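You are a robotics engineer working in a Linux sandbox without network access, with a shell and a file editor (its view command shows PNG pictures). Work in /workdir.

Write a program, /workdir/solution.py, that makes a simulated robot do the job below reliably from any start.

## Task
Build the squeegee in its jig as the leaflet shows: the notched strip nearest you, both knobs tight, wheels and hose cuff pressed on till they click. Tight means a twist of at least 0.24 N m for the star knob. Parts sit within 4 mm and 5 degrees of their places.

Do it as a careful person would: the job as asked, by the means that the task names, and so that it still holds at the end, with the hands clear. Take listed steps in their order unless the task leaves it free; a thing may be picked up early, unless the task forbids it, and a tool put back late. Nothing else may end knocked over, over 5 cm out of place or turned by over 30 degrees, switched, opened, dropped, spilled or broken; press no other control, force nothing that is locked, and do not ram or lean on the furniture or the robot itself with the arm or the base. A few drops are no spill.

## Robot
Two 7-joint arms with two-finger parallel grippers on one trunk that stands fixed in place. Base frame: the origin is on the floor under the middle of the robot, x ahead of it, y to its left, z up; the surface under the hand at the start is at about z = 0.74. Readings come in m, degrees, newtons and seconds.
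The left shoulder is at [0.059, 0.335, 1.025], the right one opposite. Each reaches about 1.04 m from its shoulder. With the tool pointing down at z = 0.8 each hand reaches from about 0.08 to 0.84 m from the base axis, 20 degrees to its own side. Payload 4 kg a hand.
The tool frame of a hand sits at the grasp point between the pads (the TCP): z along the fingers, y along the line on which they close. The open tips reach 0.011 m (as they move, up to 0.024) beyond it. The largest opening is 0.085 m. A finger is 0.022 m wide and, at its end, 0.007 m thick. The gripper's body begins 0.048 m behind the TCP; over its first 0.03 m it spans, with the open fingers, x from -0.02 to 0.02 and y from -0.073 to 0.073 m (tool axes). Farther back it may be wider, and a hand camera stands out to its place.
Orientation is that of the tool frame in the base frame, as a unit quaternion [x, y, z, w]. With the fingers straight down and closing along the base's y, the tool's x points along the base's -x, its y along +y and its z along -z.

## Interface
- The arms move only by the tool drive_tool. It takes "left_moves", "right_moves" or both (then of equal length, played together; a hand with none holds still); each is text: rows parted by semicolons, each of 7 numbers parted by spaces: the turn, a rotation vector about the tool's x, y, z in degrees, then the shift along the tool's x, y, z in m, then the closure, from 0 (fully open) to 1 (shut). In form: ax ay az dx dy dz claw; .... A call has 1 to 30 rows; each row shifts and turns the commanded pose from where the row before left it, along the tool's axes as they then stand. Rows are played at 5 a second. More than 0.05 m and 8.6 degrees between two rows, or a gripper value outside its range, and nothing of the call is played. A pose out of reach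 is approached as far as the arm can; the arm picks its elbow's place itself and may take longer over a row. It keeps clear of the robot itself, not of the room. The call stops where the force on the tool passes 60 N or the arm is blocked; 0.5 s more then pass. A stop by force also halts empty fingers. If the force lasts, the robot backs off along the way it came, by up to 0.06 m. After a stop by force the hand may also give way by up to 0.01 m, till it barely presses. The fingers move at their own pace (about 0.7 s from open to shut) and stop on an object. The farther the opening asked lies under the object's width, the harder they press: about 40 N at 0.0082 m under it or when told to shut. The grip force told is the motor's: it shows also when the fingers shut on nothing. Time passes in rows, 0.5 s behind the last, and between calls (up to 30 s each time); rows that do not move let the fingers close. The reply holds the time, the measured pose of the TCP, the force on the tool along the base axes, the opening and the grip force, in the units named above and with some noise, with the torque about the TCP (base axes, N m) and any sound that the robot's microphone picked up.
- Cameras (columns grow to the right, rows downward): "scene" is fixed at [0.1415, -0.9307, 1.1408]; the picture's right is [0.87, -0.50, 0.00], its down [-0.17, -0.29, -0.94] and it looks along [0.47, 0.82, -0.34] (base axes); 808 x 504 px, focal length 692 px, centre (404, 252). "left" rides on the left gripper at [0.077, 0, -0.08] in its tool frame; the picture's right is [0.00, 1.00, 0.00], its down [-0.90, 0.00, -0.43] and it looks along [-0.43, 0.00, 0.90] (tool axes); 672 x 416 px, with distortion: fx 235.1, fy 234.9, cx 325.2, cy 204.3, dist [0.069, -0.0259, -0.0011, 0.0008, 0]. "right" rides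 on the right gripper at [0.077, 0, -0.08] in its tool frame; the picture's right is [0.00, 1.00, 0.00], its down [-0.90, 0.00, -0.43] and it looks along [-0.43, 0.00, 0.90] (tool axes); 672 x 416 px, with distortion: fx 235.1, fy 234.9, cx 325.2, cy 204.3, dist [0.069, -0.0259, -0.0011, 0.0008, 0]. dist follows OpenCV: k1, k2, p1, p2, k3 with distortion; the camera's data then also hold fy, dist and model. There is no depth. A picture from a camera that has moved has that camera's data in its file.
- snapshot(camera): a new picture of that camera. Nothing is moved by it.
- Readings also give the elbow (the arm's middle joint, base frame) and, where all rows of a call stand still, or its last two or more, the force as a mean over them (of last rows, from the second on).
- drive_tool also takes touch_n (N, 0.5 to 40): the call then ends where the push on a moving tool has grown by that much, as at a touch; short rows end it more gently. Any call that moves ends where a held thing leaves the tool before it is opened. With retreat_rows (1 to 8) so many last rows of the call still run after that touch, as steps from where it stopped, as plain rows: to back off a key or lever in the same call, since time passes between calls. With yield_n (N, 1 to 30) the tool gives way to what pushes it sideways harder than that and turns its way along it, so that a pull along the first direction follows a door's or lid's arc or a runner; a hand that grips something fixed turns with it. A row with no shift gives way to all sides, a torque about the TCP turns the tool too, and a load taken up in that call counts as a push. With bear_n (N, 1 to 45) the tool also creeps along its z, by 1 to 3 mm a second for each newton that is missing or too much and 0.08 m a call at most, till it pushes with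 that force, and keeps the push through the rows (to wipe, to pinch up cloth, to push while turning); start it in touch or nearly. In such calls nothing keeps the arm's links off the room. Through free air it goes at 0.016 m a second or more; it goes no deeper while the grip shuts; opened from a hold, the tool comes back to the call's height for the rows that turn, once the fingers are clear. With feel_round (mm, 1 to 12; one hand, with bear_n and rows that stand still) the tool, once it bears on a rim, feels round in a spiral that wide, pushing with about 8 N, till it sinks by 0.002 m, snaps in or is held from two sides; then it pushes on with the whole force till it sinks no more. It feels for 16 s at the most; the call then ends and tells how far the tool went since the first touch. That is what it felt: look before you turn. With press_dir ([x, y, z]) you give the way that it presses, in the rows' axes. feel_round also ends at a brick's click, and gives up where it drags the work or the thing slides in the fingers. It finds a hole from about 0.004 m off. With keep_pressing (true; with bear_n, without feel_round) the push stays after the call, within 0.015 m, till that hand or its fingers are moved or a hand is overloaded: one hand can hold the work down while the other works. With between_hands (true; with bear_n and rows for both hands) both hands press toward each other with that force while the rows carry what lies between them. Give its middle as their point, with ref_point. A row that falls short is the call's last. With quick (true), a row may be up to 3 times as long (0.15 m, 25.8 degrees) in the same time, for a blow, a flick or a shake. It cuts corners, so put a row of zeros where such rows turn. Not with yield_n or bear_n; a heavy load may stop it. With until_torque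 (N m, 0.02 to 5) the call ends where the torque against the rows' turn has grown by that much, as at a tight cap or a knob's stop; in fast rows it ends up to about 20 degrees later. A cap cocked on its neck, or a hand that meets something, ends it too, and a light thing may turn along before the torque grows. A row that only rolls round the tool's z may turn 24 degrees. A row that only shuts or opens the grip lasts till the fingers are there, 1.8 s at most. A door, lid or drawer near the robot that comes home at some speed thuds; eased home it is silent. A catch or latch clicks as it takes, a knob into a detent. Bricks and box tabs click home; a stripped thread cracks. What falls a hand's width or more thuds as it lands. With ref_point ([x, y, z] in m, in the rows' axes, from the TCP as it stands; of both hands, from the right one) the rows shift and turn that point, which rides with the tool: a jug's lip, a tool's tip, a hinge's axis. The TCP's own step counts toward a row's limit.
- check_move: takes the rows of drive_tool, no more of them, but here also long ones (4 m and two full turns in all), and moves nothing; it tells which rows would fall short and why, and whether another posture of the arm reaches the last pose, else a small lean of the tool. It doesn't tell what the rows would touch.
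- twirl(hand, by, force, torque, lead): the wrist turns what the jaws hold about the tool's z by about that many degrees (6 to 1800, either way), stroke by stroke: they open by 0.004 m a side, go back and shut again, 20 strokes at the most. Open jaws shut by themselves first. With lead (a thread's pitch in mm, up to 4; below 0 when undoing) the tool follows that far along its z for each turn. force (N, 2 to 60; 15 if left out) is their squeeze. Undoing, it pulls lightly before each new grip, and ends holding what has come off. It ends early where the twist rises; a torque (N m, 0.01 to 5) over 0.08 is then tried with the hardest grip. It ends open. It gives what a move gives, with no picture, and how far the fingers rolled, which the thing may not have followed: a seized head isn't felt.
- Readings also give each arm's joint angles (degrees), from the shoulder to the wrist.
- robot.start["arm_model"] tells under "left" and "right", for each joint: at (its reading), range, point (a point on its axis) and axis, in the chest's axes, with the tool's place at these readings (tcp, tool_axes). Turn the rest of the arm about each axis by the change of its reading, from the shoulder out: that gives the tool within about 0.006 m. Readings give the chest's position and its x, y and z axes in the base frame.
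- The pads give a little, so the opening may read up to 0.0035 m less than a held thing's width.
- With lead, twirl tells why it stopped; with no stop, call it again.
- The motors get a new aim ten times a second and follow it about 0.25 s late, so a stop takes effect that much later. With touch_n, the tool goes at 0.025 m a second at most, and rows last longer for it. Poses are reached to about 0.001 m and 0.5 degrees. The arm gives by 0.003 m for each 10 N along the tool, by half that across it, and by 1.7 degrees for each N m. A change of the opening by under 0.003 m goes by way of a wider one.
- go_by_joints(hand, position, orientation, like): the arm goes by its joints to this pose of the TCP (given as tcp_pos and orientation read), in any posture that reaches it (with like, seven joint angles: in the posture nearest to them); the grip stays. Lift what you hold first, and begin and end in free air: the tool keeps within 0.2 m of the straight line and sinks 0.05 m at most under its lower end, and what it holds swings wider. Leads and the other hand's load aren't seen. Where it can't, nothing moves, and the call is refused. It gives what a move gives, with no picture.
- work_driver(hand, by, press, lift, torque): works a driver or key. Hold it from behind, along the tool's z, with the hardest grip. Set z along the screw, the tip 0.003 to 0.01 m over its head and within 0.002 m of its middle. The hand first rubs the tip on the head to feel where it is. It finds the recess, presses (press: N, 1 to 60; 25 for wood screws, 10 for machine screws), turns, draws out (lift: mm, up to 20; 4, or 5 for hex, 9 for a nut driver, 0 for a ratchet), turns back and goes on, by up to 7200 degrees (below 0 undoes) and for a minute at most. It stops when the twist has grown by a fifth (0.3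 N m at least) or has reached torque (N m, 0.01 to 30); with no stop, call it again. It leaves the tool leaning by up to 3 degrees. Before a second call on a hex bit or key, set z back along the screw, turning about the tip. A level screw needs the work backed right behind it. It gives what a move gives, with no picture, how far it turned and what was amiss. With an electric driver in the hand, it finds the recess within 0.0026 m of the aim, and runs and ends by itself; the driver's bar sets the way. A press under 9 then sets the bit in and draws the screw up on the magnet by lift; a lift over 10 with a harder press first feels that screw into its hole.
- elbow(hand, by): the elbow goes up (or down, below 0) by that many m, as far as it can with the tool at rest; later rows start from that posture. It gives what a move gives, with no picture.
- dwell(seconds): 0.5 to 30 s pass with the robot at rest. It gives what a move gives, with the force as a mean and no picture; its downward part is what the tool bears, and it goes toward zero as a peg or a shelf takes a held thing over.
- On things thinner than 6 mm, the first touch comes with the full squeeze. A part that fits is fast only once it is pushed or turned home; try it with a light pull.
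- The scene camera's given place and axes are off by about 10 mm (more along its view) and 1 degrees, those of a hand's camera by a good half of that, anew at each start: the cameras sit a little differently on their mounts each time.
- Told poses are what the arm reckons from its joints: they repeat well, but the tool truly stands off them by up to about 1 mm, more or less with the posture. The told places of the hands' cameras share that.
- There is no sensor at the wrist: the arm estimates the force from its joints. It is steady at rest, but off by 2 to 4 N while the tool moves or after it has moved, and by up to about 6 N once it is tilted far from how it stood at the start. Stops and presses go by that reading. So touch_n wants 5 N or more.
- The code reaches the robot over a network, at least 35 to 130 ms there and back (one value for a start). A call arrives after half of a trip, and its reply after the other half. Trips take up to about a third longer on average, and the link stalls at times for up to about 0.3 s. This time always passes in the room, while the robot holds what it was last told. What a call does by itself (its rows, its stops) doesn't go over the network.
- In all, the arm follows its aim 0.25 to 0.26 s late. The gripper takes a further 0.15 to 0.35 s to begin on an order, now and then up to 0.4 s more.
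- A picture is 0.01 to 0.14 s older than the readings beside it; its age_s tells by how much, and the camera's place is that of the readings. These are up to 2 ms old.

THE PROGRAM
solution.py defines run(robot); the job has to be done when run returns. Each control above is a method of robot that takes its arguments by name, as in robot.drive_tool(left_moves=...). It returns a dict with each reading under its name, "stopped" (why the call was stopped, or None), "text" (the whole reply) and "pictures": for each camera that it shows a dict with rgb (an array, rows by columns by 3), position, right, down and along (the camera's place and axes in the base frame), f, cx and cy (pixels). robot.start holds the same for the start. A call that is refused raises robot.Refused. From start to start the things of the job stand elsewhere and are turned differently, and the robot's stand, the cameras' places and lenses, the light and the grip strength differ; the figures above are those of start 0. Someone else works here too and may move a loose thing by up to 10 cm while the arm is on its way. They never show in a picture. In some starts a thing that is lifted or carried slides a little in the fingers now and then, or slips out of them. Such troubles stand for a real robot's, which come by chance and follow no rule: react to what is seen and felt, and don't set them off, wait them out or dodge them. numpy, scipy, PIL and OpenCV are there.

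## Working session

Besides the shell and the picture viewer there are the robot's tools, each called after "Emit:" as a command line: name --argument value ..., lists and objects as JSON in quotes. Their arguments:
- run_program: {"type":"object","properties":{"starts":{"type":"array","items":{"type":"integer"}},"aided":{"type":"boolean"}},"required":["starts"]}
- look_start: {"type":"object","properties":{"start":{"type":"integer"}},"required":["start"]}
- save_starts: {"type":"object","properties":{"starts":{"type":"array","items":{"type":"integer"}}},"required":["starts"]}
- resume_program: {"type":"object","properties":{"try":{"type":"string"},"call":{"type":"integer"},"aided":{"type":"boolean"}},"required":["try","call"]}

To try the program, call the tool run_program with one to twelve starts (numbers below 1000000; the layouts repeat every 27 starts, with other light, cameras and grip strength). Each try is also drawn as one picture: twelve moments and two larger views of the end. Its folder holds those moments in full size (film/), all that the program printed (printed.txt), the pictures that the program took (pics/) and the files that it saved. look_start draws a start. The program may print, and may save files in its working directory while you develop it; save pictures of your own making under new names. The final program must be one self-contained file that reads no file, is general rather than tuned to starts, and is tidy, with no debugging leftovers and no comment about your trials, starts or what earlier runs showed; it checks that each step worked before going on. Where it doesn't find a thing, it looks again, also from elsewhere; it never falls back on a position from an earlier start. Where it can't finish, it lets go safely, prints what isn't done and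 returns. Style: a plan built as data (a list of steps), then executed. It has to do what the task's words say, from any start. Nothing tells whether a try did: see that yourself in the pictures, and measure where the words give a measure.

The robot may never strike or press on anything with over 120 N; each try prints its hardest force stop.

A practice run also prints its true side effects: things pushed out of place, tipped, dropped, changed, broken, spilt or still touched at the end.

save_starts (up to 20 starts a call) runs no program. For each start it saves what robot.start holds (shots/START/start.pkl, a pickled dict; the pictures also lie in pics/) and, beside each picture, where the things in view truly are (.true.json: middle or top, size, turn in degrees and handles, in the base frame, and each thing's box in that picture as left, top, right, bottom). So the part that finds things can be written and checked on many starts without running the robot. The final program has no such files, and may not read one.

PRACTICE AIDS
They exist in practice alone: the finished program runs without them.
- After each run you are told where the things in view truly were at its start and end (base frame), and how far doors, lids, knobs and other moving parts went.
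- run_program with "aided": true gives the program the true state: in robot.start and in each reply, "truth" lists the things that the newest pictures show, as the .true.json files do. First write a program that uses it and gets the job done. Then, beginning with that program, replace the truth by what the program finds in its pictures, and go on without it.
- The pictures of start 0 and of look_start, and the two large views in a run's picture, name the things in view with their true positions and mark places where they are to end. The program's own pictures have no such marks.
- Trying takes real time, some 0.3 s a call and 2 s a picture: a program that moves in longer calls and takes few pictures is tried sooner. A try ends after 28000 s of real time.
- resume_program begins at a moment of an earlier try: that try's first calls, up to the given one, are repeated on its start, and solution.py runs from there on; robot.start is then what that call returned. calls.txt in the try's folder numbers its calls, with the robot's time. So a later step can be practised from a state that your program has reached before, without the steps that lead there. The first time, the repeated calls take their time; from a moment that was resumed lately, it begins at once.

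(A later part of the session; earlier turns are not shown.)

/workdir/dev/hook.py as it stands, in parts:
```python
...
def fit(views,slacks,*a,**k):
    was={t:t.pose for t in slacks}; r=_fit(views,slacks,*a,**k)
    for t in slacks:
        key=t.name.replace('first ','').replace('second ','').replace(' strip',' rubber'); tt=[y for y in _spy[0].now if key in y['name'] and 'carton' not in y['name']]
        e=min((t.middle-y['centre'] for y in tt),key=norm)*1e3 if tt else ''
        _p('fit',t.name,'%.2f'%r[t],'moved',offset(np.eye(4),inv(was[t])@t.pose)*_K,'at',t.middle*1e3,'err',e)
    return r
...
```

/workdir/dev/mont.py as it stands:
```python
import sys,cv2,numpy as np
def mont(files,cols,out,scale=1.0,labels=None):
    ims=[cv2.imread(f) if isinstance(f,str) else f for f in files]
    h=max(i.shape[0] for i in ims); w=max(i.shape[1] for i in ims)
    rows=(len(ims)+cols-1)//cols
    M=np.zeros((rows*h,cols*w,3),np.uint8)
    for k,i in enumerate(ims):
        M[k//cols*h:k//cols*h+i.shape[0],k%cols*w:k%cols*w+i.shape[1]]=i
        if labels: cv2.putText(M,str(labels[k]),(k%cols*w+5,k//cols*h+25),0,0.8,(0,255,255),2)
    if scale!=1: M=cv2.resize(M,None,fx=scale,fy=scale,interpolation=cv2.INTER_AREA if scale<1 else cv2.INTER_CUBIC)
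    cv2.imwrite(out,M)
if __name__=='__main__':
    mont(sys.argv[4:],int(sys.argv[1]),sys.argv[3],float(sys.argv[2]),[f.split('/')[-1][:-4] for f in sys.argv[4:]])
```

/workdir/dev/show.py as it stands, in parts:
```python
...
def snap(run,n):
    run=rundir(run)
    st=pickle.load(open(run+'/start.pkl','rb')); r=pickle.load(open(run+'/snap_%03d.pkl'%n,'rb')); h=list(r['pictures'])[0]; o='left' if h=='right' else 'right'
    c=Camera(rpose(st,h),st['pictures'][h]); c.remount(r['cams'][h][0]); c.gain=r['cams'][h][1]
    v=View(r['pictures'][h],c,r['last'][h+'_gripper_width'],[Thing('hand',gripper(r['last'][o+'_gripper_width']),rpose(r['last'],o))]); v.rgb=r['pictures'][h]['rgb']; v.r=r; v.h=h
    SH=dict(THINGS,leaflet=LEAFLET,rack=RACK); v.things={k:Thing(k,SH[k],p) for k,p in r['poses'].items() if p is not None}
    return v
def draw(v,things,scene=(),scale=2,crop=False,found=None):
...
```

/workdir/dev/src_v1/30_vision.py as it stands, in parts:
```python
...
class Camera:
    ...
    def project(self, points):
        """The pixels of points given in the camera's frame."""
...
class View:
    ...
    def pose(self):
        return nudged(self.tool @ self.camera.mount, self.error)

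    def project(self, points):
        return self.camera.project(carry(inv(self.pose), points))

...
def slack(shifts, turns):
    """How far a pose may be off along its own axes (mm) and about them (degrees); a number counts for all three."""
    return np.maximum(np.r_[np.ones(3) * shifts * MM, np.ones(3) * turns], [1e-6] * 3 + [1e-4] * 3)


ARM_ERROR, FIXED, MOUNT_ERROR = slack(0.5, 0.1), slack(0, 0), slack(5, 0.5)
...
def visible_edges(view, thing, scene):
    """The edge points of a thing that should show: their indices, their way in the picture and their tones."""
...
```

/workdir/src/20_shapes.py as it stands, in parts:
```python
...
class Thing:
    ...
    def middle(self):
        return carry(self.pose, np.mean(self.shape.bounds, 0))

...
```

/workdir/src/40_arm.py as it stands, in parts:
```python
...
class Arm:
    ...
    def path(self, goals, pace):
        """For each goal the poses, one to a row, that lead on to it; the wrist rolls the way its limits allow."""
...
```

Emit:
run_program --starts '[0,1,4,5,6,8,9,11,13,14,23,25]' --aided true

```text
start 0: the program ran to its end; ended at 1229 s after 490 calls; force stops 0; side effects: none; picture: runs/019_start0/film.png
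truly, at the start (base frame, m): squeegee frame middle [0.561, -0.02, 0.758], turned -88.0 degrees; notched rubber strip middle [0.628, 0.247, 0.767], turned -1.0 degrees; plain rubber strip middle [0.629, 0.301, 0.767], turned -1.0 degrees; squeegee cover middle [0.706, -0.366, 0.755], turned 177.0 degrees; star knob middle [0.478, -0.163, 0.751], turned 83.0 degrees; star knob middle [0.513, -0.412, 0.751], turned -2.0 degrees; bumper wheel middle [0.655, -0.531, 0.747], turned 150.0 degrees; bumper wheel middle [0.495, -0.476, 0.747], turned -94.0 degrees; hose cuff middle [0.625, 0.423, 0.762], turned -50.0 degrees; strip rack middle [0.629, 0.278, 0.752], turned -1.0 degrees
truly, at the end (base frame, m): squeegee frame middle [0.638, -0.059, 0.79], turned -90.0 degrees; notched rubber strip middle [0.63, -0.06, 0.771], turned -90.0 degrees; squeegee cover middle [0.645, -0.059, 0.799], turned -90.0 degrees; star knob middle [0.649, 0.036, 0.81], turned 44.0 degrees; star knob middle [0.649, -0.154, 0.81], turned -41.0 degrees; bumper wheel middle [0.627, -0.239, 0.792], turned -136.0 degrees; bumper wheel middle [0.628, 0.121, 0.792], turned -24.0 degrees; hose cuff middle [0.656, -0.059, 0.821], turned -58.0 degrees; strip rack middle [0.629, 0.278, 0.752], turned -1.0 degrees
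Trying to put the plain strip into the far slot: the left hand did not arrive: out of reach.
Trying to lay the cover on: the cover is not where it was.
The squeegee is built.
calls 490 pictures 141 t 1228.7 cpu 80

start 1: the program ran to its end; ended at 1130 s after 440 calls; force stops 0; side effects: none; picture: runs/019_start1/film.png
truly, at the start (base frame, m): squeegee frame middle [0.464, 0.053, 0.758], turned -74.0 degrees; notched rubber strip middle [0.535, 0.493, 0.761], turned 157.0 degrees; plain rubber strip middle [0.521, 0.367, 0.767], turned -3.0 degrees; squeegee cover middle [0.537, -0.239, 0.755], turned 175.0 degrees; star knob middle [0.577, -0.411, 0.751], turned 120.0 degrees; star knob middle [0.814, -0.373, 0.751], turned -10.0 degrees; bumper wheel middle [0.74, -0.229, 0.747], turned 105.0 degrees; bumper wheel middle [0.452, -0.363, 0.747], turned -106.0 degrees; hose cuff middle [0.672, 0.136, 0.762], turned 56.0 degrees; strip rack middle [0.52, 0.343, 0.752], turned -3.0 degrees; leaflet middle [0.857, 0.14, 0.873], turned -86.0 degrees
truly, at the end (base frame, m): squeegee frame middle [0.588, 0.04, 0.79], turned -90.0 degrees; notched rubber strip middle [0.581, 0.04, 0.771], turned -90.0 degrees; squeegee cover middle [0.595, 0.041, 0.799], turned -89.0 degrees; star knob middle [0.598, -0.052, 0.81], turned 81.0 degrees; star knob middle [0.598, 0.133, 0.81], turned -42.0 degrees; bumper wheel middle [0.577, 0.22, 0.792], turned 154.0 degrees; bumper wheel middle [0.578, -0.14, 0.792], turned -53.0 degrees; hose cuff middle [0.605, 0.041, 0.821], turned 63.0 degrees; strip rack middle [0.52, 0.343, 0.752], turned -3.0 degrees
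Trying to screw the second knob tight: the second knob slipped out of the fingers.
The squeegee is built.
calls 440 pictures 119 t 1130.1 cpu 66

start 4: the program ran to its end; ended at 1020 s after 377 calls; force stops 0; side effects: none; picture: runs/019_start4/film.png
truly, at the start (base frame, m): squeegee frame middle [0.417, 0.057, 0.758], turned -81.0 degrees; notched rubber strip middle [0.452, 0.347, 0.767], turned -15.0 degrees; plain rubber strip middle [0.466, 0.399, 0.767], turned -15.0 degrees; squeegee cover middle [0.459, -0.239, 0.755], turned -167.0 degrees; star knob middle [0.506, -0.402, 0.751], turned -137.0 degrees; star knob middle [0.713, -0.352, 0.751], turned -70.0 degrees; bumper wheel middle [0.601, -0.095, 0.747], turned -53.0 degrees; bumper wheel middle [0.684, -0.239, 0.747], turned 80.0 degrees; hose cuff middle [0.615, 0.528, 0.762], turned -146.0 degrees; strip rack middle [0.46, 0.377, 0.752], turned -15.0 degrees; leaflet middle [0.789, 0.094, 0.873], turned -94.0 degrees
truly, at the end (base frame, m): squeegee frame middle [0.537, 0.039, 0.79], turned -90.0 degrees; notched rubber strip middle [0.529, 0.039, 0.771], turned -90.0 degrees; squeegee cover middle [0.543, 0.04, 0.799], turned -90.0 degrees; star knob middle [0.545, 0.133, 0.81], turned -168.0 degrees; star knob middle [0.547, -0.056, 0.81], turned -95.0 degrees; bumper wheel middle [0.527, 0.22, 0.792], turned -107.0 degrees; bumper wheel middle [0.527, -0.14, 0.792], turned 142.0 degrees; hose cuff middle [0.554, 0.04, 0.821], turned -149.0 degrees; strip rack middle [0.46, 0.377, 0.752], turned -15.0 degrees
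Trying to press the second wheel on: the second wheel does not sit in its place.
The squeegee is built.
calls 377 pictures 110 t 1019.7 cpu 62

start 5: the program ran to its end; ended at 576 s after 306 calls; force stops 0; side effects: none; picture: runs/019_start5/film.png
truly, at the start (base frame, m): squeegee frame middle [0.512, 0.02, 0.758], turned -83.0 degrees; notched rubber strip middle [0.554, 0.267, 0.767], turned 0.0 degrees; plain rubber strip middle [0.554, 0.321, 0.767], turned 0.0 degrees; squeegee cover middle [0.574, -0.289, 0.755], turned 177.0 degrees; star knob middle [0.477, -0.443, 0.751], turned -154.0 degrees; star knob middle [0.539, -0.503, 0.751], turned -163.0 degrees; bumper wheel middle [0.736, -0.452, 0.747], turned 77.0 degrees; bumper wheel middle [0.656, -0.105, 0.747], turned 88.0 degrees; hose cuff middle [0.393, 0.443, 0.762], turned 100.0 degrees; strip rack middle [0.554, 0.298, 0.752], turned 0.0 degrees; leaflet middle [0.859, 0.107, 0.873], turned -101.0 degrees
truly, at the end (base frame, m): squeegee frame middle [0.564, -0.008, 0.774], turned -118.0 degrees; notched rubber strip middle [0.554, 0.267, 0.767], turned 0.0 degrees; plain rubber strip middle [0.554, 0.321, 0.767], turned 0.0 degrees; squeegee cover middle [0.574, -0.289, 0.755], turned 177.0 degrees; star knob middle [0.477, -0.443, 0.751], turned -154.0 degrees; star knob middle [0.539, -0.503, 0.751], turned -163.0 degrees; bumper wheel middle [0.736, -0.452, 0.747], turned 77.0 degrees; bumper wheel middle [0.656, -0.105, 0.747], turned 88.0 degrees; hose cuff middle [0.393, 0.443, 0.762], turned 100.0 degrees; strip rack middle [0.554, 0.298, 0.752], turned 0.0 degrees
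Trying to lay the frame into the jig: the frame slipped out of the fingers.
Trying to lay the frame into the jig: the frame is not where it was.
Trying to lay the frame into the jig: the frame is not where it was.
Trying to lay the frame into the jig: the frame is not where it was.
Trying to lay the frame into the jig: the frame is not where it was.
Trying to lay the frame into the jig: the frame is not where it was.
Trying to lay the frame into the jig: the frame is not where it was.
Trying to lay the frame into the jig: the frame is not where it was.
Not done: lay the frame into the jig; put the notched strip into the near slot; put the plain strip into the far slot; lay the cover on; screw the first knob tight; screw the second knob tight; press the first wheel on; press the second wheel on; press the hose cuff on.
calls 306 pictures 135 t 575.6 cpu 131

start 6: the program ran to its end; ended at 1686 s after 871 calls; force stops 0; side effects: none; picture: runs/019_start6/film.png
truly, at the start (base frame, m): squeegee frame middle [0.498, 0.076, 0.758], turned -90.0 degrees; notched rubber strip middle [0.758, 0.186, 0.761], turned 90.0 degrees; plain rubber strip middle [0.635, 0.556, 0.761], turned -13.0 degrees; squeegee cover middle [0.626, -0.249, 0.755], turned 164.0 degrees; star knob middle [0.581, 0.01, 0.751], turned 77.0 degrees; star knob middle [0.736, -0.413, 0.751], turned 76.0 degrees; bumper wheel middle [0.545, -0.485, 0.747], turned -8.0 degrees; bumper wheel middle [0.42, -0.33, 0.747], turned -160.0 degrees; hose cuff middle [0.696, 0.233, 0.762], turned 124.0 degrees; strip rack middle [0.595, 0.349, 0.752], turned 0.0 degrees
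truly, at the end (base frame, m): squeegee frame middle [0.637, 0.04, 0.79], turned -90.0 degrees; notched rubber strip middle [0.629, 0.04, 0.771], turned -90.0 degrees; squeegee cover middle [0.643, 0.04, 0.799], turned -90.0 degrees; star knob middle [0.648, -0.053, 0.81], turned 50.0 degrees; star knob middle [0.714, -0.237, 0.753], turned 125.0 degrees; bumper wheel middle [0.545, -0.485, 0.747], turned -8.0 degrees; bumper wheel middle [0.42, -0.33, 0.747], turned -160.0 degrees; hose cuff middle [0.55, 0.15, 0.762], turned 131.0 degrees; strip rack middle [0.595, 0.349, 0.752], turned 0.0 degrees
Trying to put the notched strip into the near slot: the notched strip slipped out of the fingers.
Trying to put the plain strip into the far slot: the plain strip slipped out of the fingers.
Trying to screw the first knob tight: the first knob slipped out of the fingers.
Trying to screw the second knob tight: the second knob was not found.
Trying to screw the second knob tight: the second knob was not found.
Trying to screw the second knob tight: the second knob was not found.
Trying to screw the second knob tight: the second knob was not found.
Trying to screw the second knob tight: the second knob was not found.
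Trying to screw the second knob tight: the second knob was not found.
Trying to screw the second knob tight: the second knob was not found.
Trying to screw the second knob tight: the second knob was not found.
Not done: screw the second knob tight; press the first wheel on; press the second wheel on; press the hose cuff on.
calls 871 pictures 334 t 1686.3 cpu 152

start 8: the program ran to its end; ended at 1772 s after 836 calls; force stops 0; side effects: none; picture: runs/019_start8/film.png
truly, at the start (base frame, m): squeegee frame middle [0.506, 0.119, 0.758], turned -81.0 degrees; notched rubber strip middle [0.519, 0.407, 0.767], turned -19.0 degrees; plain rubber strip middle [0.537, 0.457, 0.767], turned -19.0 degrees; squeegee cover middle [0.558, -0.192, 0.755], turned -174.0 degrees; star knob middle [0.635, -0.068, 0.751], turned 6.0 degrees; star knob middle [0.353, -0.152, 0.751], turned 129.0 degrees; bumper wheel middle [0.594, -0.37, 0.747], turned -15.0 degrees; bumper wheel middle [0.666, -0.004, 0.747], turned -92.0 degrees; hose cuff middle [0.388, 0.587, 0.762], turned 25.0 degrees; strip rack middle [0.529, 0.435, 0.752], turned -19.0 degrees
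truly, at the end (base frame, m): squeegee frame middle [0.587, 0.089, 0.79], turned -90.0 degrees; notched rubber strip middle [0.58, 0.089, 0.771], turned -90.0 degrees; squeegee cover middle [0.593, 0.089, 0.799], turned -90.0 degrees; star knob middle [0.598, -0.005, 0.81], turned -23.0 degrees; star knob middle [0.596, 0.185, 0.81], turned 103.0 degrees; bumper wheel middle [0.577, -0.091, 0.792], turned 23.0 degrees; bumper wheel middle [0.577, 0.269, 0.792], turned -172.0 degrees; hose cuff middle [0.604, 0.089, 0.821], turned 29.0 degrees; strip rack middle [0.529, 0.435, 0.752], turned -19.0 degrees
Trying to lay the cover on: the cover does not sit in its place.
Trying to lay the cover on: the cover does not sit in its place.
Trying to lay the cover on: the cover does not sit in its place.
Trying to lay the cover on: the cover does not sit in its place.
Trying to lay the cover on: the cover does not sit in its place.
Trying to lay the cover on: the cover does not sit in its place.
Trying to press the first wheel on: the first wheel does not sit in its place.
Trying to press the first wheel on: the first wheel does not sit in its place.
Trying to press the hose cuff on: the cuff has shifted in the fingers.
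The squeegee is built.
calls 836 pictures 306 t 1771.8 cpu 159

start 9: the program ran to its end; ended at 1307 s after 561 calls; force stops 0; side effects: none; picture: runs/019_start9/film.png
truly, at the start (base frame, m): squeegee frame middle [0.377, -0.065, 0.758], turned 92.0 degrees; notched rubber strip middle [0.583, 0.443, 0.761], turned 180.0 degrees; plain rubber strip middle [0.646, 0.015, 0.761], turned -91.0 degrees; squeegee cover middle [0.471, -0.372, 0.755], turned -168.0 degrees; star knob middle [0.678, -0.569, 0.751], turned 122.0 degrees; star knob middle [0.678, -0.297, 0.751], turned -173.0 degrees; bumper wheel middle [0.548, -0.514, 0.747], turned 94.0 degrees; bumper wheel middle [0.41, -0.515, 0.747], turned -42.0 degrees; hose cuff middle [0.667, 0.223, 0.762], turned 41.0 degrees; strip rack middle [0.495, 0.249, 0.752], turned 0.0 degrees; star knobs carton middle [0.895, -0.53, 0.775], turned -86.0 degrees
truly, at the end (base frame, m): squeegee frame middle [0.537, -0.059, 0.79], turned -90.0 degrees; notched rubber strip middle [0.53, -0.06, 0.771], turned -90.0 degrees; squeegee cover middle [0.544, -0.059, 0.799], turned -90.0 degrees; star knob middle [0.547, 0.037, 0.81], turned 106.0 degrees; star knob middle [0.546, -0.152, 0.81], turned 157.0 degrees; bumper wheel middle [0.527, 0.121, 0.792], turned 161.0 degrees; bumper wheel middle [0.527, -0.239, 0.792], turned -49.0 degrees; hose cuff middle [0.554, -0.059, 0.821], turned 36.0 degrees; strip rack middle [0.495, 0.249, 0.752], turned 0.0 degrees
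Trying to press the first wheel on: the first wheel does not sit in its place.
Trying to press the hose cuff on: the cuff has shifted in the fingers.
Trying to press the hose cuff on: the cuff does not go in.
The squeegee is built.
calls 561 pictures 169 t 1306.7 cpu 81

start 11: the program ran to its end; ended at 1018 s after 577 calls; force stops 0; side effects: none; picture: runs/019_start11/film.png
truly, at the start (base frame, m): squeegee frame middle [0.552, 0.111, 0.758], turned 100.0 degrees; notched rubber strip middle [0.838, 0.432, 0.757], turned 154.0 degrees; plain rubber strip middle [0.721, 0.151, 0.766], turned -96.0 degrees; squeegee cover middle [0.708, -0.177, 0.755], turned 6.0 degrees; star knob middle [0.715, -0.274, 0.751], turned -54.0 degrees; star knob middle [0.515, -0.275, 0.751], turned 95.0 degrees; bumper wheel middle [0.642, -0.315, 0.747], turned -53.0 degrees; bumper wheel middle [0.78, -0.046, 0.747], turned -106.0 degrees; hose cuff middle [0.756, 0.567, 0.762], turned 83.0 degrees; strip rack middle [0.747, 0.41, 0.752], turned 1.0 degrees
truly, at the end (base frame, m): squeegee frame middle [0.687, 0.09, 0.79], turned -90.0 degrees; notched rubber strip middle [0.613, 0.046, 0.786], turned -37.0 degrees; plain rubber strip middle [0.501, 0.364, 0.761], turned -100.0 degrees; squeegee cover middle [0.708, -0.177, 0.755], turned 6.0 degrees; star knob middle [0.715, -0.274, 0.751], turned -54.0 degrees; star knob middle [0.515, -0.275, 0.751], turned 95.0 degrees; bumper wheel middle [0.642, -0.315, 0.747], turned -53.0 degrees; bumper wheel middle [0.78, -0.046, 0.747], turned -106.0 degrees; strip rack middle [0.748, 0.41, 0.752], turned 1.0 degrees
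Trying to put the notched strip into the near slot: the notched strip slipped out of the fingers.
Trying to put the notched strip into the near slot: the notched strip was not found.
Trying to put the notched strip into the near slot: the notched strip was not found.
Trying to put the notched strip into the near slot: the notched strip was not found.
Trying to put the notched strip into the near slot: the notched strip was not found.
Trying to put the notched strip into the near slot: the notched strip was not found.
Trying to put the notched strip into the near slot: the notched strip was not found.
Trying to put the notched strip into the near slot: the notched strip was not found.
Not done: put the notched strip into the near slot; put the plain strip into the far slot; lay the cover on; screw the first knob tight; screw the second knob tight; press the first wheel on; press the second wheel on; press the hose cuff on.
calls 577 pictures 236 t 1017.5 cpu 162

start 13: the program ran to its end; ended at 1284 s after 538 calls; force stops 0; side effects: none; picture: runs/019_start13/film.png
truly, at the start (base frame, m): squeegee frame middle [0.369, -0.062, 0.758], turned -93.0 degrees; notched rubber strip middle [0.582, 0.221, 0.767], turned 8.0 degrees; plain rubber strip middle [0.548, 0.295, 0.767], turned 8.0 degrees; squeegee cover middle [0.482, -0.345, 0.755], turned -179.0 degrees; star knob middle [0.496, -0.067, 0.751], turned -105.0 degrees; star knob middle [0.432, -0.471, 0.751], turned 160.0 degrees; bumper wheel middle [0.605, -0.214, 0.747], turned -1.0 degrees; bumper wheel middle [0.588, -0.524, 0.747], turned 49.0 degrees; hose cuff middle [0.34, 0.312, 0.762], turned 11.0 degrees; strip rack middle [0.578, 0.251, 0.752], turned 8.0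 degrees; leaflet middle [0.775, -0.054, 0.873], turned -86.0 degrees
truly, at the end (base frame, m): squeegee frame middle [0.538, -0.061, 0.79], turned -90.0 degrees; notched rubber strip middle [0.531, -0.062, 0.771], turned -90.0 degrees; squeegee cover middle [0.545, -0.061, 0.799], turned -90.0 degrees; star knob middle [0.548, -0.153, 0.81], turned 54.0 degrees; star knob middle [0.547, 0.035, 0.81], turned 119.0 degrees; bumper wheel middle [0.528, 0.119, 0.792], turned 135.0 degrees; bumper wheel middle [0.527, -0.241, 0.792], turned 28.0 degrees; hose cuff middle [0.555, -0.061, 0.821], turned 17.0 degrees; strip rack middle [0.578, 0.251, 0.752], turned 8.0 degrees
Trying to press the first wheel on: the first wheel does not sit in its place.
Trying to press the first wheel on: the first wheel does not sit in its place.
Trying to press the second wheel on: the second wheel does not go in.
The squeegee is built.
calls 538 pictures 165 t 1283.7 cpu 81

start 14: the program ran to its end; ended at 1201 s after 471 calls; force stops 0; side effects: none; picture: runs/019_start14/film.png
truly, at the start (base frame, m): squeegee frame middle [0.341, -0.02, 0.758], turned 85.0 degrees; notched rubber strip middle [0.625, 0.094, 0.754], turned -109.0 degrees; plain rubber strip middle [0.604, 0.358, 0.767], turned -19.0 degrees; squeegee cover middle [0.575, -0.344, 0.755], turned 177.0 degrees; star knob middle [0.419, -0.512, 0.751], turned 18.0 degrees; star knob middle [0.444, -0.109, 0.751], turned 93.0 degrees; bumper wheel middle [0.592, -0.455, 0.747], turned 128.0 degrees; bumper wheel middle [0.597, -0.223, 0.747], turned -102.0 degrees; hose cuff middle [0.505, 0.472, 0.762], turned -102.0 degrees; strip rack middle [0.597, 0.336, 0.752], turned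 -19.0 degrees; leaflet middle [0.804, -0.034, 0.873], turned -86.0 degrees
truly, at the end (base frame, m): squeegee frame middle [0.537, -0.011, 0.79], turned -90.0 degrees; notched rubber strip middle [0.53, -0.012, 0.771], turned -90.0 degrees; squeegee cover middle [0.543, -0.01, 0.799], turned -90.0 degrees; star knob middle [0.548, 0.083, 0.81], turned -23.0 degrees; star knob middle [0.547, -0.103, 0.81], turned 71.0 degrees; bumper wheel middle [0.527, -0.191, 0.792], turned -175.0 degrees; bumper wheel middle [0.527, 0.169, 0.792], turned -110.0 degrees; hose cuff middle [0.554, -0.01, 0.821], turned -110.0 degrees; strip rack middle [0.596, 0.335, 0.752], turned -19.0 degrees
Trying to screw the first knob tight: the first knob slipped out of the fingers.
Trying to press the second wheel on: the second wheel does not sit in its place.
The squeegee is built.
calls 471 pictures 137 t 1200.5 cpu 78

start 23: the program ran to its end; ended at 1052 s after 596 calls; force stops 0; side effects: none; picture: runs/019_start23/film.png
truly, at the start (base frame, m): squeegee frame middle [0.467, 0.084, 0.758], turned -104.0 degrees; notched rubber strip middle [0.627, 0.343, 0.753], turned -8.0 degrees; plain rubber strip middle [0.644, 0.472, 0.767], turned -11.0 degrees; squeegee cover middle [0.659, -0.227, 0.755], turned 172.0 degrees; star knob middle [0.634, -0.064, 0.751], turned 104.0 degrees; star knob middle [0.374, -0.336, 0.751], turned 96.0 degrees; bumper wheel middle [0.714, -0.362, 0.747], turned 33.0 degrees; bumper wheel middle [0.537, -0.362, 0.747], turned 24.0 degrees; hose cuff middle [0.426, 0.433, 0.762], turned 49.0 degrees
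truly, at the end (base frame, m): squeegee frame middle [0.587, 0.09, 0.79], turned -90.0 degrees; notched rubber strip middle [0.58, 0.089, 0.771], turned -90.0 degrees; squeegee cover middle [0.593, 0.09, 0.799], turned -90.0 degrees; star knob middle [0.634, -0.064, 0.751], turned 104.0 degrees; star knob middle [0.374, -0.336, 0.751], turned 96.0 degrees; bumper wheel middle [0.714, -0.362, 0.747], turned 33.0 degrees; bumper wheel middle [0.537, -0.362, 0.747], turned 24.0 degrees; hose cuff middle [0.426, 0.433, 0.762], turned 49.0 degrees; strip rack middle [0.665, 0.424, 0.752], turned -12.0 degrees
Trying to lay the cover on: the cover does not sit in its place.
Trying to lay the cover on: the cover does not sit in its place.
Trying to lay the cover on: the cover was not found.
Trying to lay the cover on: the cover was not found.
Trying to lay the cover on: the cover was not found.
Trying to lay the cover on: the cover was not found.
Trying to lay the cover on: the cover was not found.
Trying to lay the cover on: the cover was not found.
Not done: lay the cover on; screw the first knob tight; screw the second knob tight; press the first wheel on; press the second wheel on; press the hose cuff on.
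calls 596 pictures 239 t 1051.8 cpu 131

start 25: the program ran to its end; ended at 1783 s after 766 calls; force stops 0; side effects: none; picture: runs/019_start25/film.png
truly, at the start (base frame, m): squeegee frame middle [0.538, -0.052, 0.758], turned -91.0 degrees; notched rubber strip middle [0.619, 0.049, 0.761], turned -90.0 degrees; plain rubber strip middle [0.642, 0.315, 0.767], turned 3.0 degrees; squeegee cover middle [0.645, -0.329, 0.755], turned 172.0 degrees; star knob middle [0.862, -0.36, 0.751], turned -107.0 degrees; star knob middle [0.689, -0.441, 0.751], turned -18.0 degrees; bumper wheel middle [0.497, -0.486, 0.747], turned 71.0 degrees; bumper wheel middle [0.8, -0.128, 0.747], turned -104.0 degrees; hose cuff middle [0.743, 0.099, 0.762], turned 176.0 degrees; strip rack middle [0.643, 0.291, 0.752], turned 3.0 degrees
truly, at the end (base frame, m): squeegee frame middle [0.687, -0.06, 0.79], turned -90.0 degrees; notched rubber strip middle [0.68, -0.062, 0.771], turned -90.0 degrees; squeegee cover middle [0.694, -0.061, 0.799], turned -90.0 degrees; star knob middle [0.695, 0.033, 0.81], turned -145.0 degrees; star knob middle [0.696, -0.155, 0.81], turned -135.0 degrees; bumper wheel middle [0.677, 0.12, 0.792], turned 88.0 degrees; bumper wheel middle [0.677, -0.24, 0.792], turned -67.0 degrees; hose cuff middle [0.704, -0.061, 0.821], turned -177.0 degrees; strip rack middle [0.643, 0.291, 0.752], turned 3.0 degrees
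Trying to put the notched strip into the near slot: the notched strip does not sit in its place.
Trying to put the plain strip into the far slot: the plain strip does not sit in its place.
Trying to put the plain strip into the far slot: there is no way to grip the plain strip.
Trying to put the plain strip into the far slot: there is no way to grip the plain strip.
Trying to put the plain strip into the far slot: there is no way to grip the plain strip.
Trying to press the second wheel on: the second wheel does not sit in its place.
The squeegee is built.
calls 766 pictures 233 t 1782.9 cpu 135
```

```bash
cd /workdir; for k in 8 23; do echo == $k; grep -n -B7 "TROUBLE the cover does not sit" runs/019_start$k/log.txt | head -24 | sed -E 's/ +/ /g' | cut -c1-170; done; for k in 4 9 13 14 25; do echo == $k; grep -B5 -m1 "TROUBLE the .* wheel does not sit" runs/019_start$k/log.txt | sed -E 's/ +/ /g' | cut -c1-170; done
```

```text
== 8
243- [207 drive_tool right t=359.4] [603.3 88.5 808.1] F [0.6, -0.8, 3.0] w 0.0524 []
244- -> left -0.0
245- -> True
246- snap 61 left call 213
247- snap 62 left call 215
248- fit cover 0.54 moved [-0.1 -0.6 -0.24 -0.09 -0.07 0.15] at [592.58 88.7 799.25] err [-0.42 -0.3 0.25]
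249- fit jig 0.76 moved [-0. 0. 0. -0. -0. 0.] at [586.15 89.62 759. ] err 
250: TROUBLE the cover does not sit in its place
--
287- fit second wheel 0.94 moved [-0.4 -0.72 1.13 -2.94 -0.32 0.12] at [ 593.64 -369.51 747.62] err [-0.36 0.49 0.62]
288- install cover (t=420.7 cpu=56)
289- misfit [1.65 1.4 ] [ 0.05 1.1 -1.17 -0.36 0.07 -0.17]
290- snap 77 left call 248
291- snap 78 left call 250
292- fit cover 0.56 moved [ 0.05 -0.91 0.94 0.17 -0.05 -0.08] at [592.58 88.44 799.31] err [-0.42 -0.56 0.31]
293- fit jig 0.76 moved [ 0. 0. 0. -0. -0. -0.] at [586.15 89.62 759. ] err 
294: TROUBLE the cover does not sit in its place
--
330- fit second wheel 0.61 moved [ 1.29 0.36 -0. -0. 0. -4.29] at [ 593.8 -369.66 746.5 ] err [-0.2 0.34 -0.5 ]
331- install cover (t=482.9 cpu=67)
332- misfit [1.62 2.86] [-0.39 1. -2.35 -0.66 0.17 -0.14]
333- snap 93 left call 283
334- snap 94 left call 285
335- fit cover 0.59 moved [ 0.51 -0.68 2.2 0.55 -0.12 -0.14] at [592.7 88.42 799.37] err [-0.3 -0.58 0.37]
== 23
202- [192 drive_tool right t=380.9] [603.4 89.3 807.9] F [0.0, -1.5, 1.5] w 0.0525 []
203- -> left -0.5
204- -> True
205- snap 54 left call 198
206- snap 55 left call 200
207- fit cover 0.60 moved [-1.31 -0.26 0.19 -0.11 -0.14 0.04] at [593.48 89.68 799.24] err [ 0.48 -0.32 0.24]
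208- fit jig 0.64 moved [ 0. -0. 0. 0. -0. -0.] at [586.94 89.46 759. ] err 
209: TROUBLE the cover does not sit in its place
--
245- fit second wheel 0.97 moved [ 2.1 0.33 0. 0. -0. 7.39] at [ 714.6 -362.21 746.5 ] err [ 0.6 -0.21 -0.5 ]
246- install cover (t=446.1 cpu=58)
247- misfit [0.51 1.61] [-0.4 0.21 -1.51 -0.14 0.03 0.03]
248- snap 70 left call 233
249- snap 71 left call 235
250- fit cover 0.58 moved [-0.45 -0.75 1.15 -0.22 -0.18 -0.05] at [593.48 89.58 799.2 ] err [ 0.48 -0.42 0.2 ]
251- fit jig 0.63 moved [ 0. -0. 0. 0. -0. -0.] at [586.94 89.46 759. ] err 
252: TROUBLE the cover does not sit in its place
== 4
 -> True
 snap 83 left call 302
 snap 84 left call 304
 fit second wheel 0.56 moved [-0.63 0.7 0.04 2.29 1.66 24.65] at [527.22 219.91 792.43] err [ 0.22 -0.09 0.43]
 fit jig 0.72 moved [-0. 0. -0. -0. -0. -0.] at [536.7 39.96 759. ] err 
 TROUBLE the second wheel does not sit in its place
== 9
 -> True
 snap 77 right call 284
 snap 78 right call 286
 fit first wheel 0.11 moved [ 0.3 -0.13 0.05 0.22 0.02 34.47] at [ 526.66 -239.85 792.37] err [-0.34 0.15 0.37]
 fit jig 0.61 moved [-0. 0. -0. -0. 0. -0.] at [536.87 -60.5 759. ] err 
 TROUBLE the first wheel does not sit in its place
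== 13
 -> True
 snap 75 right call 279
 snap 76 right call 281
 fit first wheel 0.44 moved [-0.29 -0.45 0.32 1.21 0.34 26.37] at [ 526.38 -240.84 792.54] err [-0.62 -0.84 0.54]
 fit jig 0.58 moved [ 0. -0. 0. -0. 0. -0.] at [536.69 -60.59 759. ] err 
 TROUBLE the first wheel does not sit in its place
== 14
 -> True
 snap 110 left call 398
 snap 111 left call 400
 fit second wheel 0.19 moved [ 0.11 -0.41 -0.6 -0.49 -0.43 -7.16] at [526.91 169.23 792.29] err [-0.09 0.23 0.29]
 fit jig 0.66 moved [ 0. -0. -0. -0. 0. 0.] at [536.97 -10.1 759. ] err 
 TROUBLE the second wheel does not sit in its place
== 25
 -> True
 snap 203 left call 670
 snap 204 left call 672
 fit second wheel 0.52 moved [ 0.15 0.74 -0.77 -1.71 0.7 26.34] at [677.1 120.21 792.47] err [0.1 0.21 0.47]
 fit jig 0.73 moved [-0. -0. 0. 0. -0. 0.] at [687.03 -60.06 759. ] err 
 TROUBLE the second wheel does not sit in its place
```

```bash
cd /workdir; cat dev/show.py; cat dev/lib.py | head -60
```

```text
# usage: show.py run 'snap numbers' things [scale] ; draws model edges (poses as of the NEXT snapshot or given one) over the pictures
import sys,pickle,glob
sys.path.insert(0,'/workdir/dev')
exec(''.join(open(f).read() for f in sorted(glob.glob('/workdir/src/*.py'))))
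from mont import mont
np.set_printoptions(precision=2,suppress=True,linewidth=170)
K=np.array([1e3]*3+[1]*3)
def rundir(run): return '/workdir/runs/'+run.rstrip('/') if glob.glob('/workdir/runs/'+run.rstrip('/')) else sorted(glob.glob('/workdir/runs/'+run+'*'))[0]
def rpose(r,h):
    T=shift(*r[h+'_tcp_pos']); T[:3,:3]=Rotation.from_quat(r[h+'_orientation']).as_matrix(); return T
def snap(run,n):
    run=rundir(run)
    st=pickle.load(open(run+'/start.pkl','rb')); r=pickle.load(open(run+'/snap_%03d.pkl'%n,'rb')); h=list(r['pictures'])[0]; o='left' if h=='right' else 'right'
    c=Camera(rpose(st,h),st['pictures'][h]); c.remount(r['cams'][h][0]); c.gain=r['cams'][h][1]
    v=View(r['pictures'][h],c,r['last'][h+'_gripper_width'],[Thing('hand',gripper(r['last'][o+'_gripper_width']),rpose(r['last'],o))]); v.rgb=r['pictures'][h]['rgb']; v.r=r; v.h=h
    SH=dict(THINGS,leaflet=LEAFLET,rack=RACK); v.things={k:Thing(k,SH[k],p) for k,p in r['poses'].items() if p is not None}
    return v
def draw(v,things,scene=(),scale=2,crop=False,found=None):
    im=cv2.resize(v.rgb[:,:,::-1],None,fx=scale,fy=scale,interpolation=cv2.INTER_CUBIC); allp=[]
    for t in things:
        try: i,w,tones=visible_edges(v,t,scene); P=t.shape.edges[0][i]
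        except ValueError: P=t.shape.skin; i=[]
        if not len(P): continue
        px=v.project(carry(t.pose,P)); uv=(px+.5)*scale-.5; allp.append(uv)
        if found and len(i):
            q,nn,hit,_=find_edges(v,carry(t.pose,P),w,tones,found*MM)
            for p,a,hh in zip(uv,(q+.5)*scale-.5,hit):
                if hh: cv2.line(im,tuple((p*16).astype(int)),tuple((a*16).astype(int)),(0,255,0),1,cv2.LINE_AA,4)
        for p in uv: cv2.circle(im,(int(p[0]*16),int(p[1]*16)),14,(255,0,255),-1,cv2.LINE_AA,4)
    if crop and allp:
        uv=np.vstack(allp); a=np.maximum(uv.min(0)-25,0).astype(int); b=(uv.max(0)+25).astype(int); im=im[a[1]:b[1],a[0]:b[0]]
    return im
if __name__=='__main__':
    ns=[int(x) for x in sys.argv[2].split(',')]; names=[x for x in sys.argv[3].split(',') if x]; sc=float(sys.argv[4]) if len(sys.argv)>4 else 1.4
    ims=[]
    for n in ns:
        v=snap(sys.argv[1],n); T=v.things if len(sys.argv)<7 else snap(sys.argv[1],int(sys.argv[6])).things
        ims.append(draw(v,[t for k,t in T.items() if any(x in k for x in names)],list(T.values()),sc,crop=sc>2,found=3))
    mont(ims,int(sys.argv[5]) if len(sys.argv)>5 else 2,'/workdir/dev/m.png',1,ns)
class Fake:
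    Refused=RuntimeError
def room_at(run,n):
    v=snap(run,n); rb=Fake(); st=pickle.load(open(rundir(run)+'/start.pkl','rb')); rb.start=st
    room=Room(rb)
    for a in room.arms:
        a.read(v.r['last']); a.aim=a.pose; a.opening=a.width; a.camera.remount(v.r['cams'][a.name][0]); a.camera.gain=v.r['cams'][a.name][1]
    for k,t in v.things.items():
        if k in room.things: room.things[k].pose=t.pose
        else: room.things[k]=t
    return room
import sys,pickle,glob,time,json
sys.path.insert(0,'/workdir/dev')
exec(''.join(open(f).read() for f in sorted(glob.glob('/workdir/src/[1-3]*.py'))))
from mont import mont
np.set_printoptions(precision=3,suppress=True,linewidth=170)
K=np.array([1e3]*3+[1]*3)
def rpose(r,h):
    T=shift(*r[h+'_tcp_pos']); T[:3,:3]=Rotation.from_quat(r[h+'_orientation']).as_matrix(); return T
def load(run):
    st=pickle.load(open(run+'/start.pkl','rb')); cams={h:Camera(rpose(st,h),st['pictures'][h]) for h in ('left','right')}
    vs=[]
    for f in sorted(glob.glob(run+'/snap_*.pkl')):
        r=pickle.load(open(f,'rb')); h=list(r['pictures'])[0]
        v=View(r['pictures'][h],cams[h],r['last'][h+'_gripper_width']); v.h=h; v.rgb=r['pictures'][h]['rgb']; v.tag=r['tag']; v.truth=r.get('truth'); v.last=r['last']; v.read=rpose(r['last'],h); vs.append(v)
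    return st,cams,vs
def draw(v,things,scene=(),scale=2,crop=False,mask=False):
    im=cv2.resize(v.rgb[:,:,::-1],None,fx=scale,fy=scale,interpolation=cv2.INTER_CUBIC); allp=[]
    if mask: im[cv2.resize(v.camera.mask(v.opening),None,fx=scale,fy=scale)==0,2]+=60
    for t in things:
        try: i,w,_=visible_edges(v,t,scene); P=t.shape.edges[0][i]
        except ValueError: P=t.shape.skin
        uv=(v.project(carry(t.pose,P))+.5)*scale-.5; allp.append(uv)
        for p in uv: cv2.circle(im,(int(p[0]*16),int(p[1]*16)),14,(255,0,255),-1,cv2.LINE_AA,4)
    if crop:
        uv=np.vstack(allp)
        if len(uv): a=np.maximum(uv.min(0)-25,0).astype(int); b=(uv.max(0)+25).astype(int); im=im[a[1]:b[1],a[0]:b[0]]
    return im
RUNS=['runs/012_start2']+sorted(glob.glob('runs/013_*'),key=lambda s:int(s.split('start')[1]))
```

```bash
cd /workdir; cat > /tmp/v.py <<'EOF'
import sys; sys.path.insert(0,'/workdir/dev')
from show import *
ims=[]
for run,ns,name in [('019_start9',(77,78),'first wheel'),('019_start14',(110,111),'second wheel'),('019_start4',(83,84),'second wheel')]:
    for n in ns:
        v=snap(run,n); t=v.things[name]; S=list(v.things.values())
        i,w,_=visible_edges(v,t,S); i0,_,_=visible_edges(v,t,[])
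        print(run,n,len(i),len(i0),[o.name for o in S if o is not t and len(visible_edges(v,t,[o])[0])<len(i0)], (v.pose[:3,3]-t.middle)*1e3)
        c=(v.project(t.middle[None])[0]*4).astype(int); im=draw(v,[t],S,4,found=3); ims.append(im[max(c[1]-150,0):c[1]+150,max(c[0]-180,0):c[0]+180])
mont(ims,3,'/workdir/dev/m.png',1,list(range(6)))
EOF
python3 /tmp/v.py
```

```text
019_start9 77 57 65 ['frame'] [  8.3  -47.02 186.09]
019_start9 78 57 65 ['frame'] [-30.39 101.13 155.67]
019_start14 110 58 65 ['frame'] [ 37.22  92.08 145.28]
019_start14 111 57 65 ['frame'] [ 67.84 -54.25 154.43]
019_start4 83 57 65 ['frame'] [ -0.41 -44.05 175.58]
019_start4 84 58 65 ['frame'] [ 34.32  94.44 143.88]
```

View /workdir/dev/m.png

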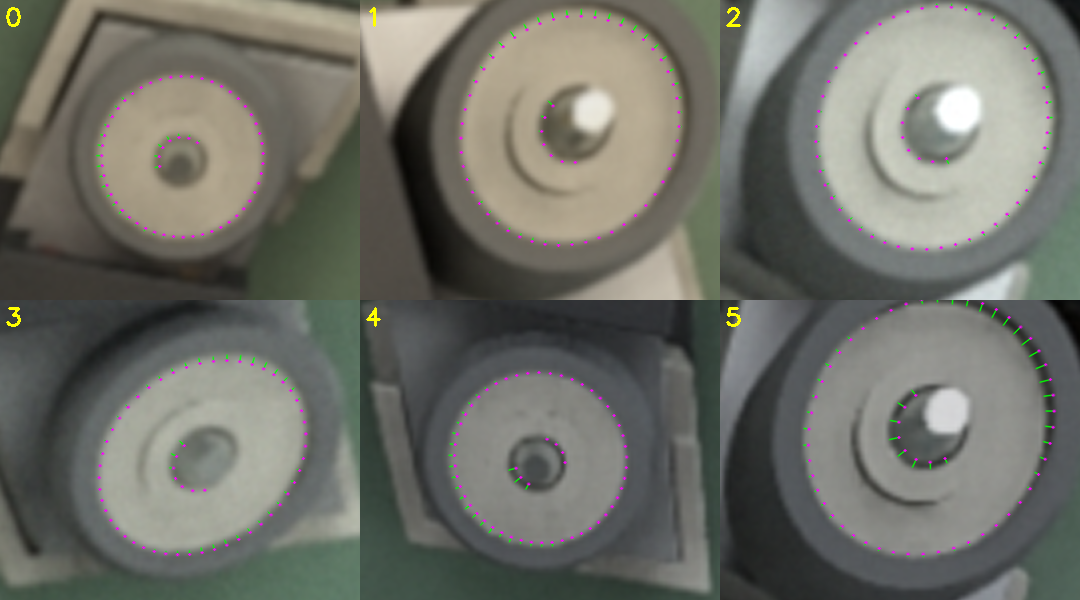

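```bash
cd /workdir; cat > /tmp/v.py <<'EOF'
import sys; sys.path.insert(0,'/workdir/dev')
from show import *
ims=[]
for run,ns,name in [('019_start8',(61,62),'cover'),('019_start23',(54,55),'cover')]:
    vs=[snap(run,n) for n in ns]; T=vs[0].things; t=T[name]; S=list(T.values())
    print(fit(vs,{t:slack(3,(3,2,2)),T['jig']:FIXED},S,(6,4,2,1.5)).values())
    for v in vs: ims.append(draw(v,[t],S,2.6,crop=True,found=1.5))
mont(ims,2,'/workdir/dev/m.png',1,list(range(6)))
EOF
python3 /tmp/v.py; grep -B9 "TROUBLE the .* strip does not sit" runs/019_start25/log.txt | sed -E 's/ +/ /g' | cut -c1-170
```

```text
dict_values([np.float64(0.5440180586907449), np.float64(0.7602040816326531)])
dict_values([np.float64(0.5959595959595959), np.float64(0.6410256410256411)])
 -> True
 -> True
 snap 45 right call 160
 snap 46 right call 162
 fit notched strip 0.83 moved [ 2.25 -0.65 0.45 -0. 0.59 0.2 ] at [679.47 -62.69 771.75] err [-0.53 -1.69 0.75]
 fit jig 0.67 moved [-0. -0. 0. 0. -0. 0.] at [687.03 -60.06 759. ] err 
 fit notched strip 0.84 moved [-2.71 2.03 -0.6 -0.07 0.57 -0.19] at [682.17 -62.72 771.89] err [ 2.17 -1.72 0.89]
 fit jig 0.67 moved [-0. -0. 0. 0. -0. 0.] at [687.03 -60.06 759. ] err 
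 misfit [302.53 45.27] [ 2.51 2.02 44.43 0.06 -179.65 -0.35]
 TROUBLE the notched strip does not sit in its place
--
 -> True
 -> True
 snap 72 right call 253
 snap 73 right call 255
 fit plain strip 0.82 moved [ 0.56 0.54 0.11 0.2 0.08 -0.15] at [711.16 -59.9 771.37] err [0.16 0.1 0.37]
 fit jig 0.76 moved [-0. -0. 0. 0. -0. 0.] at [687.03 -60.06 759. ] err 
 fit plain strip 0.85 moved [-0.82 3.15 -0.17 -0.44 0.1 0.17] at [714. -60.08 771.39] err [ 3. -0.08 0.39]
 fit jig 0.76 moved [-0. -0. 0. 0. -0. 0.] at [687.03 -60.06 759. ] err 
 misfit [300.5 44. ] [ -0.43 4.15 43.97 -0.01 -179.96 -0.7 ]
 TROUBLE the plain strip does not sit in its place
```

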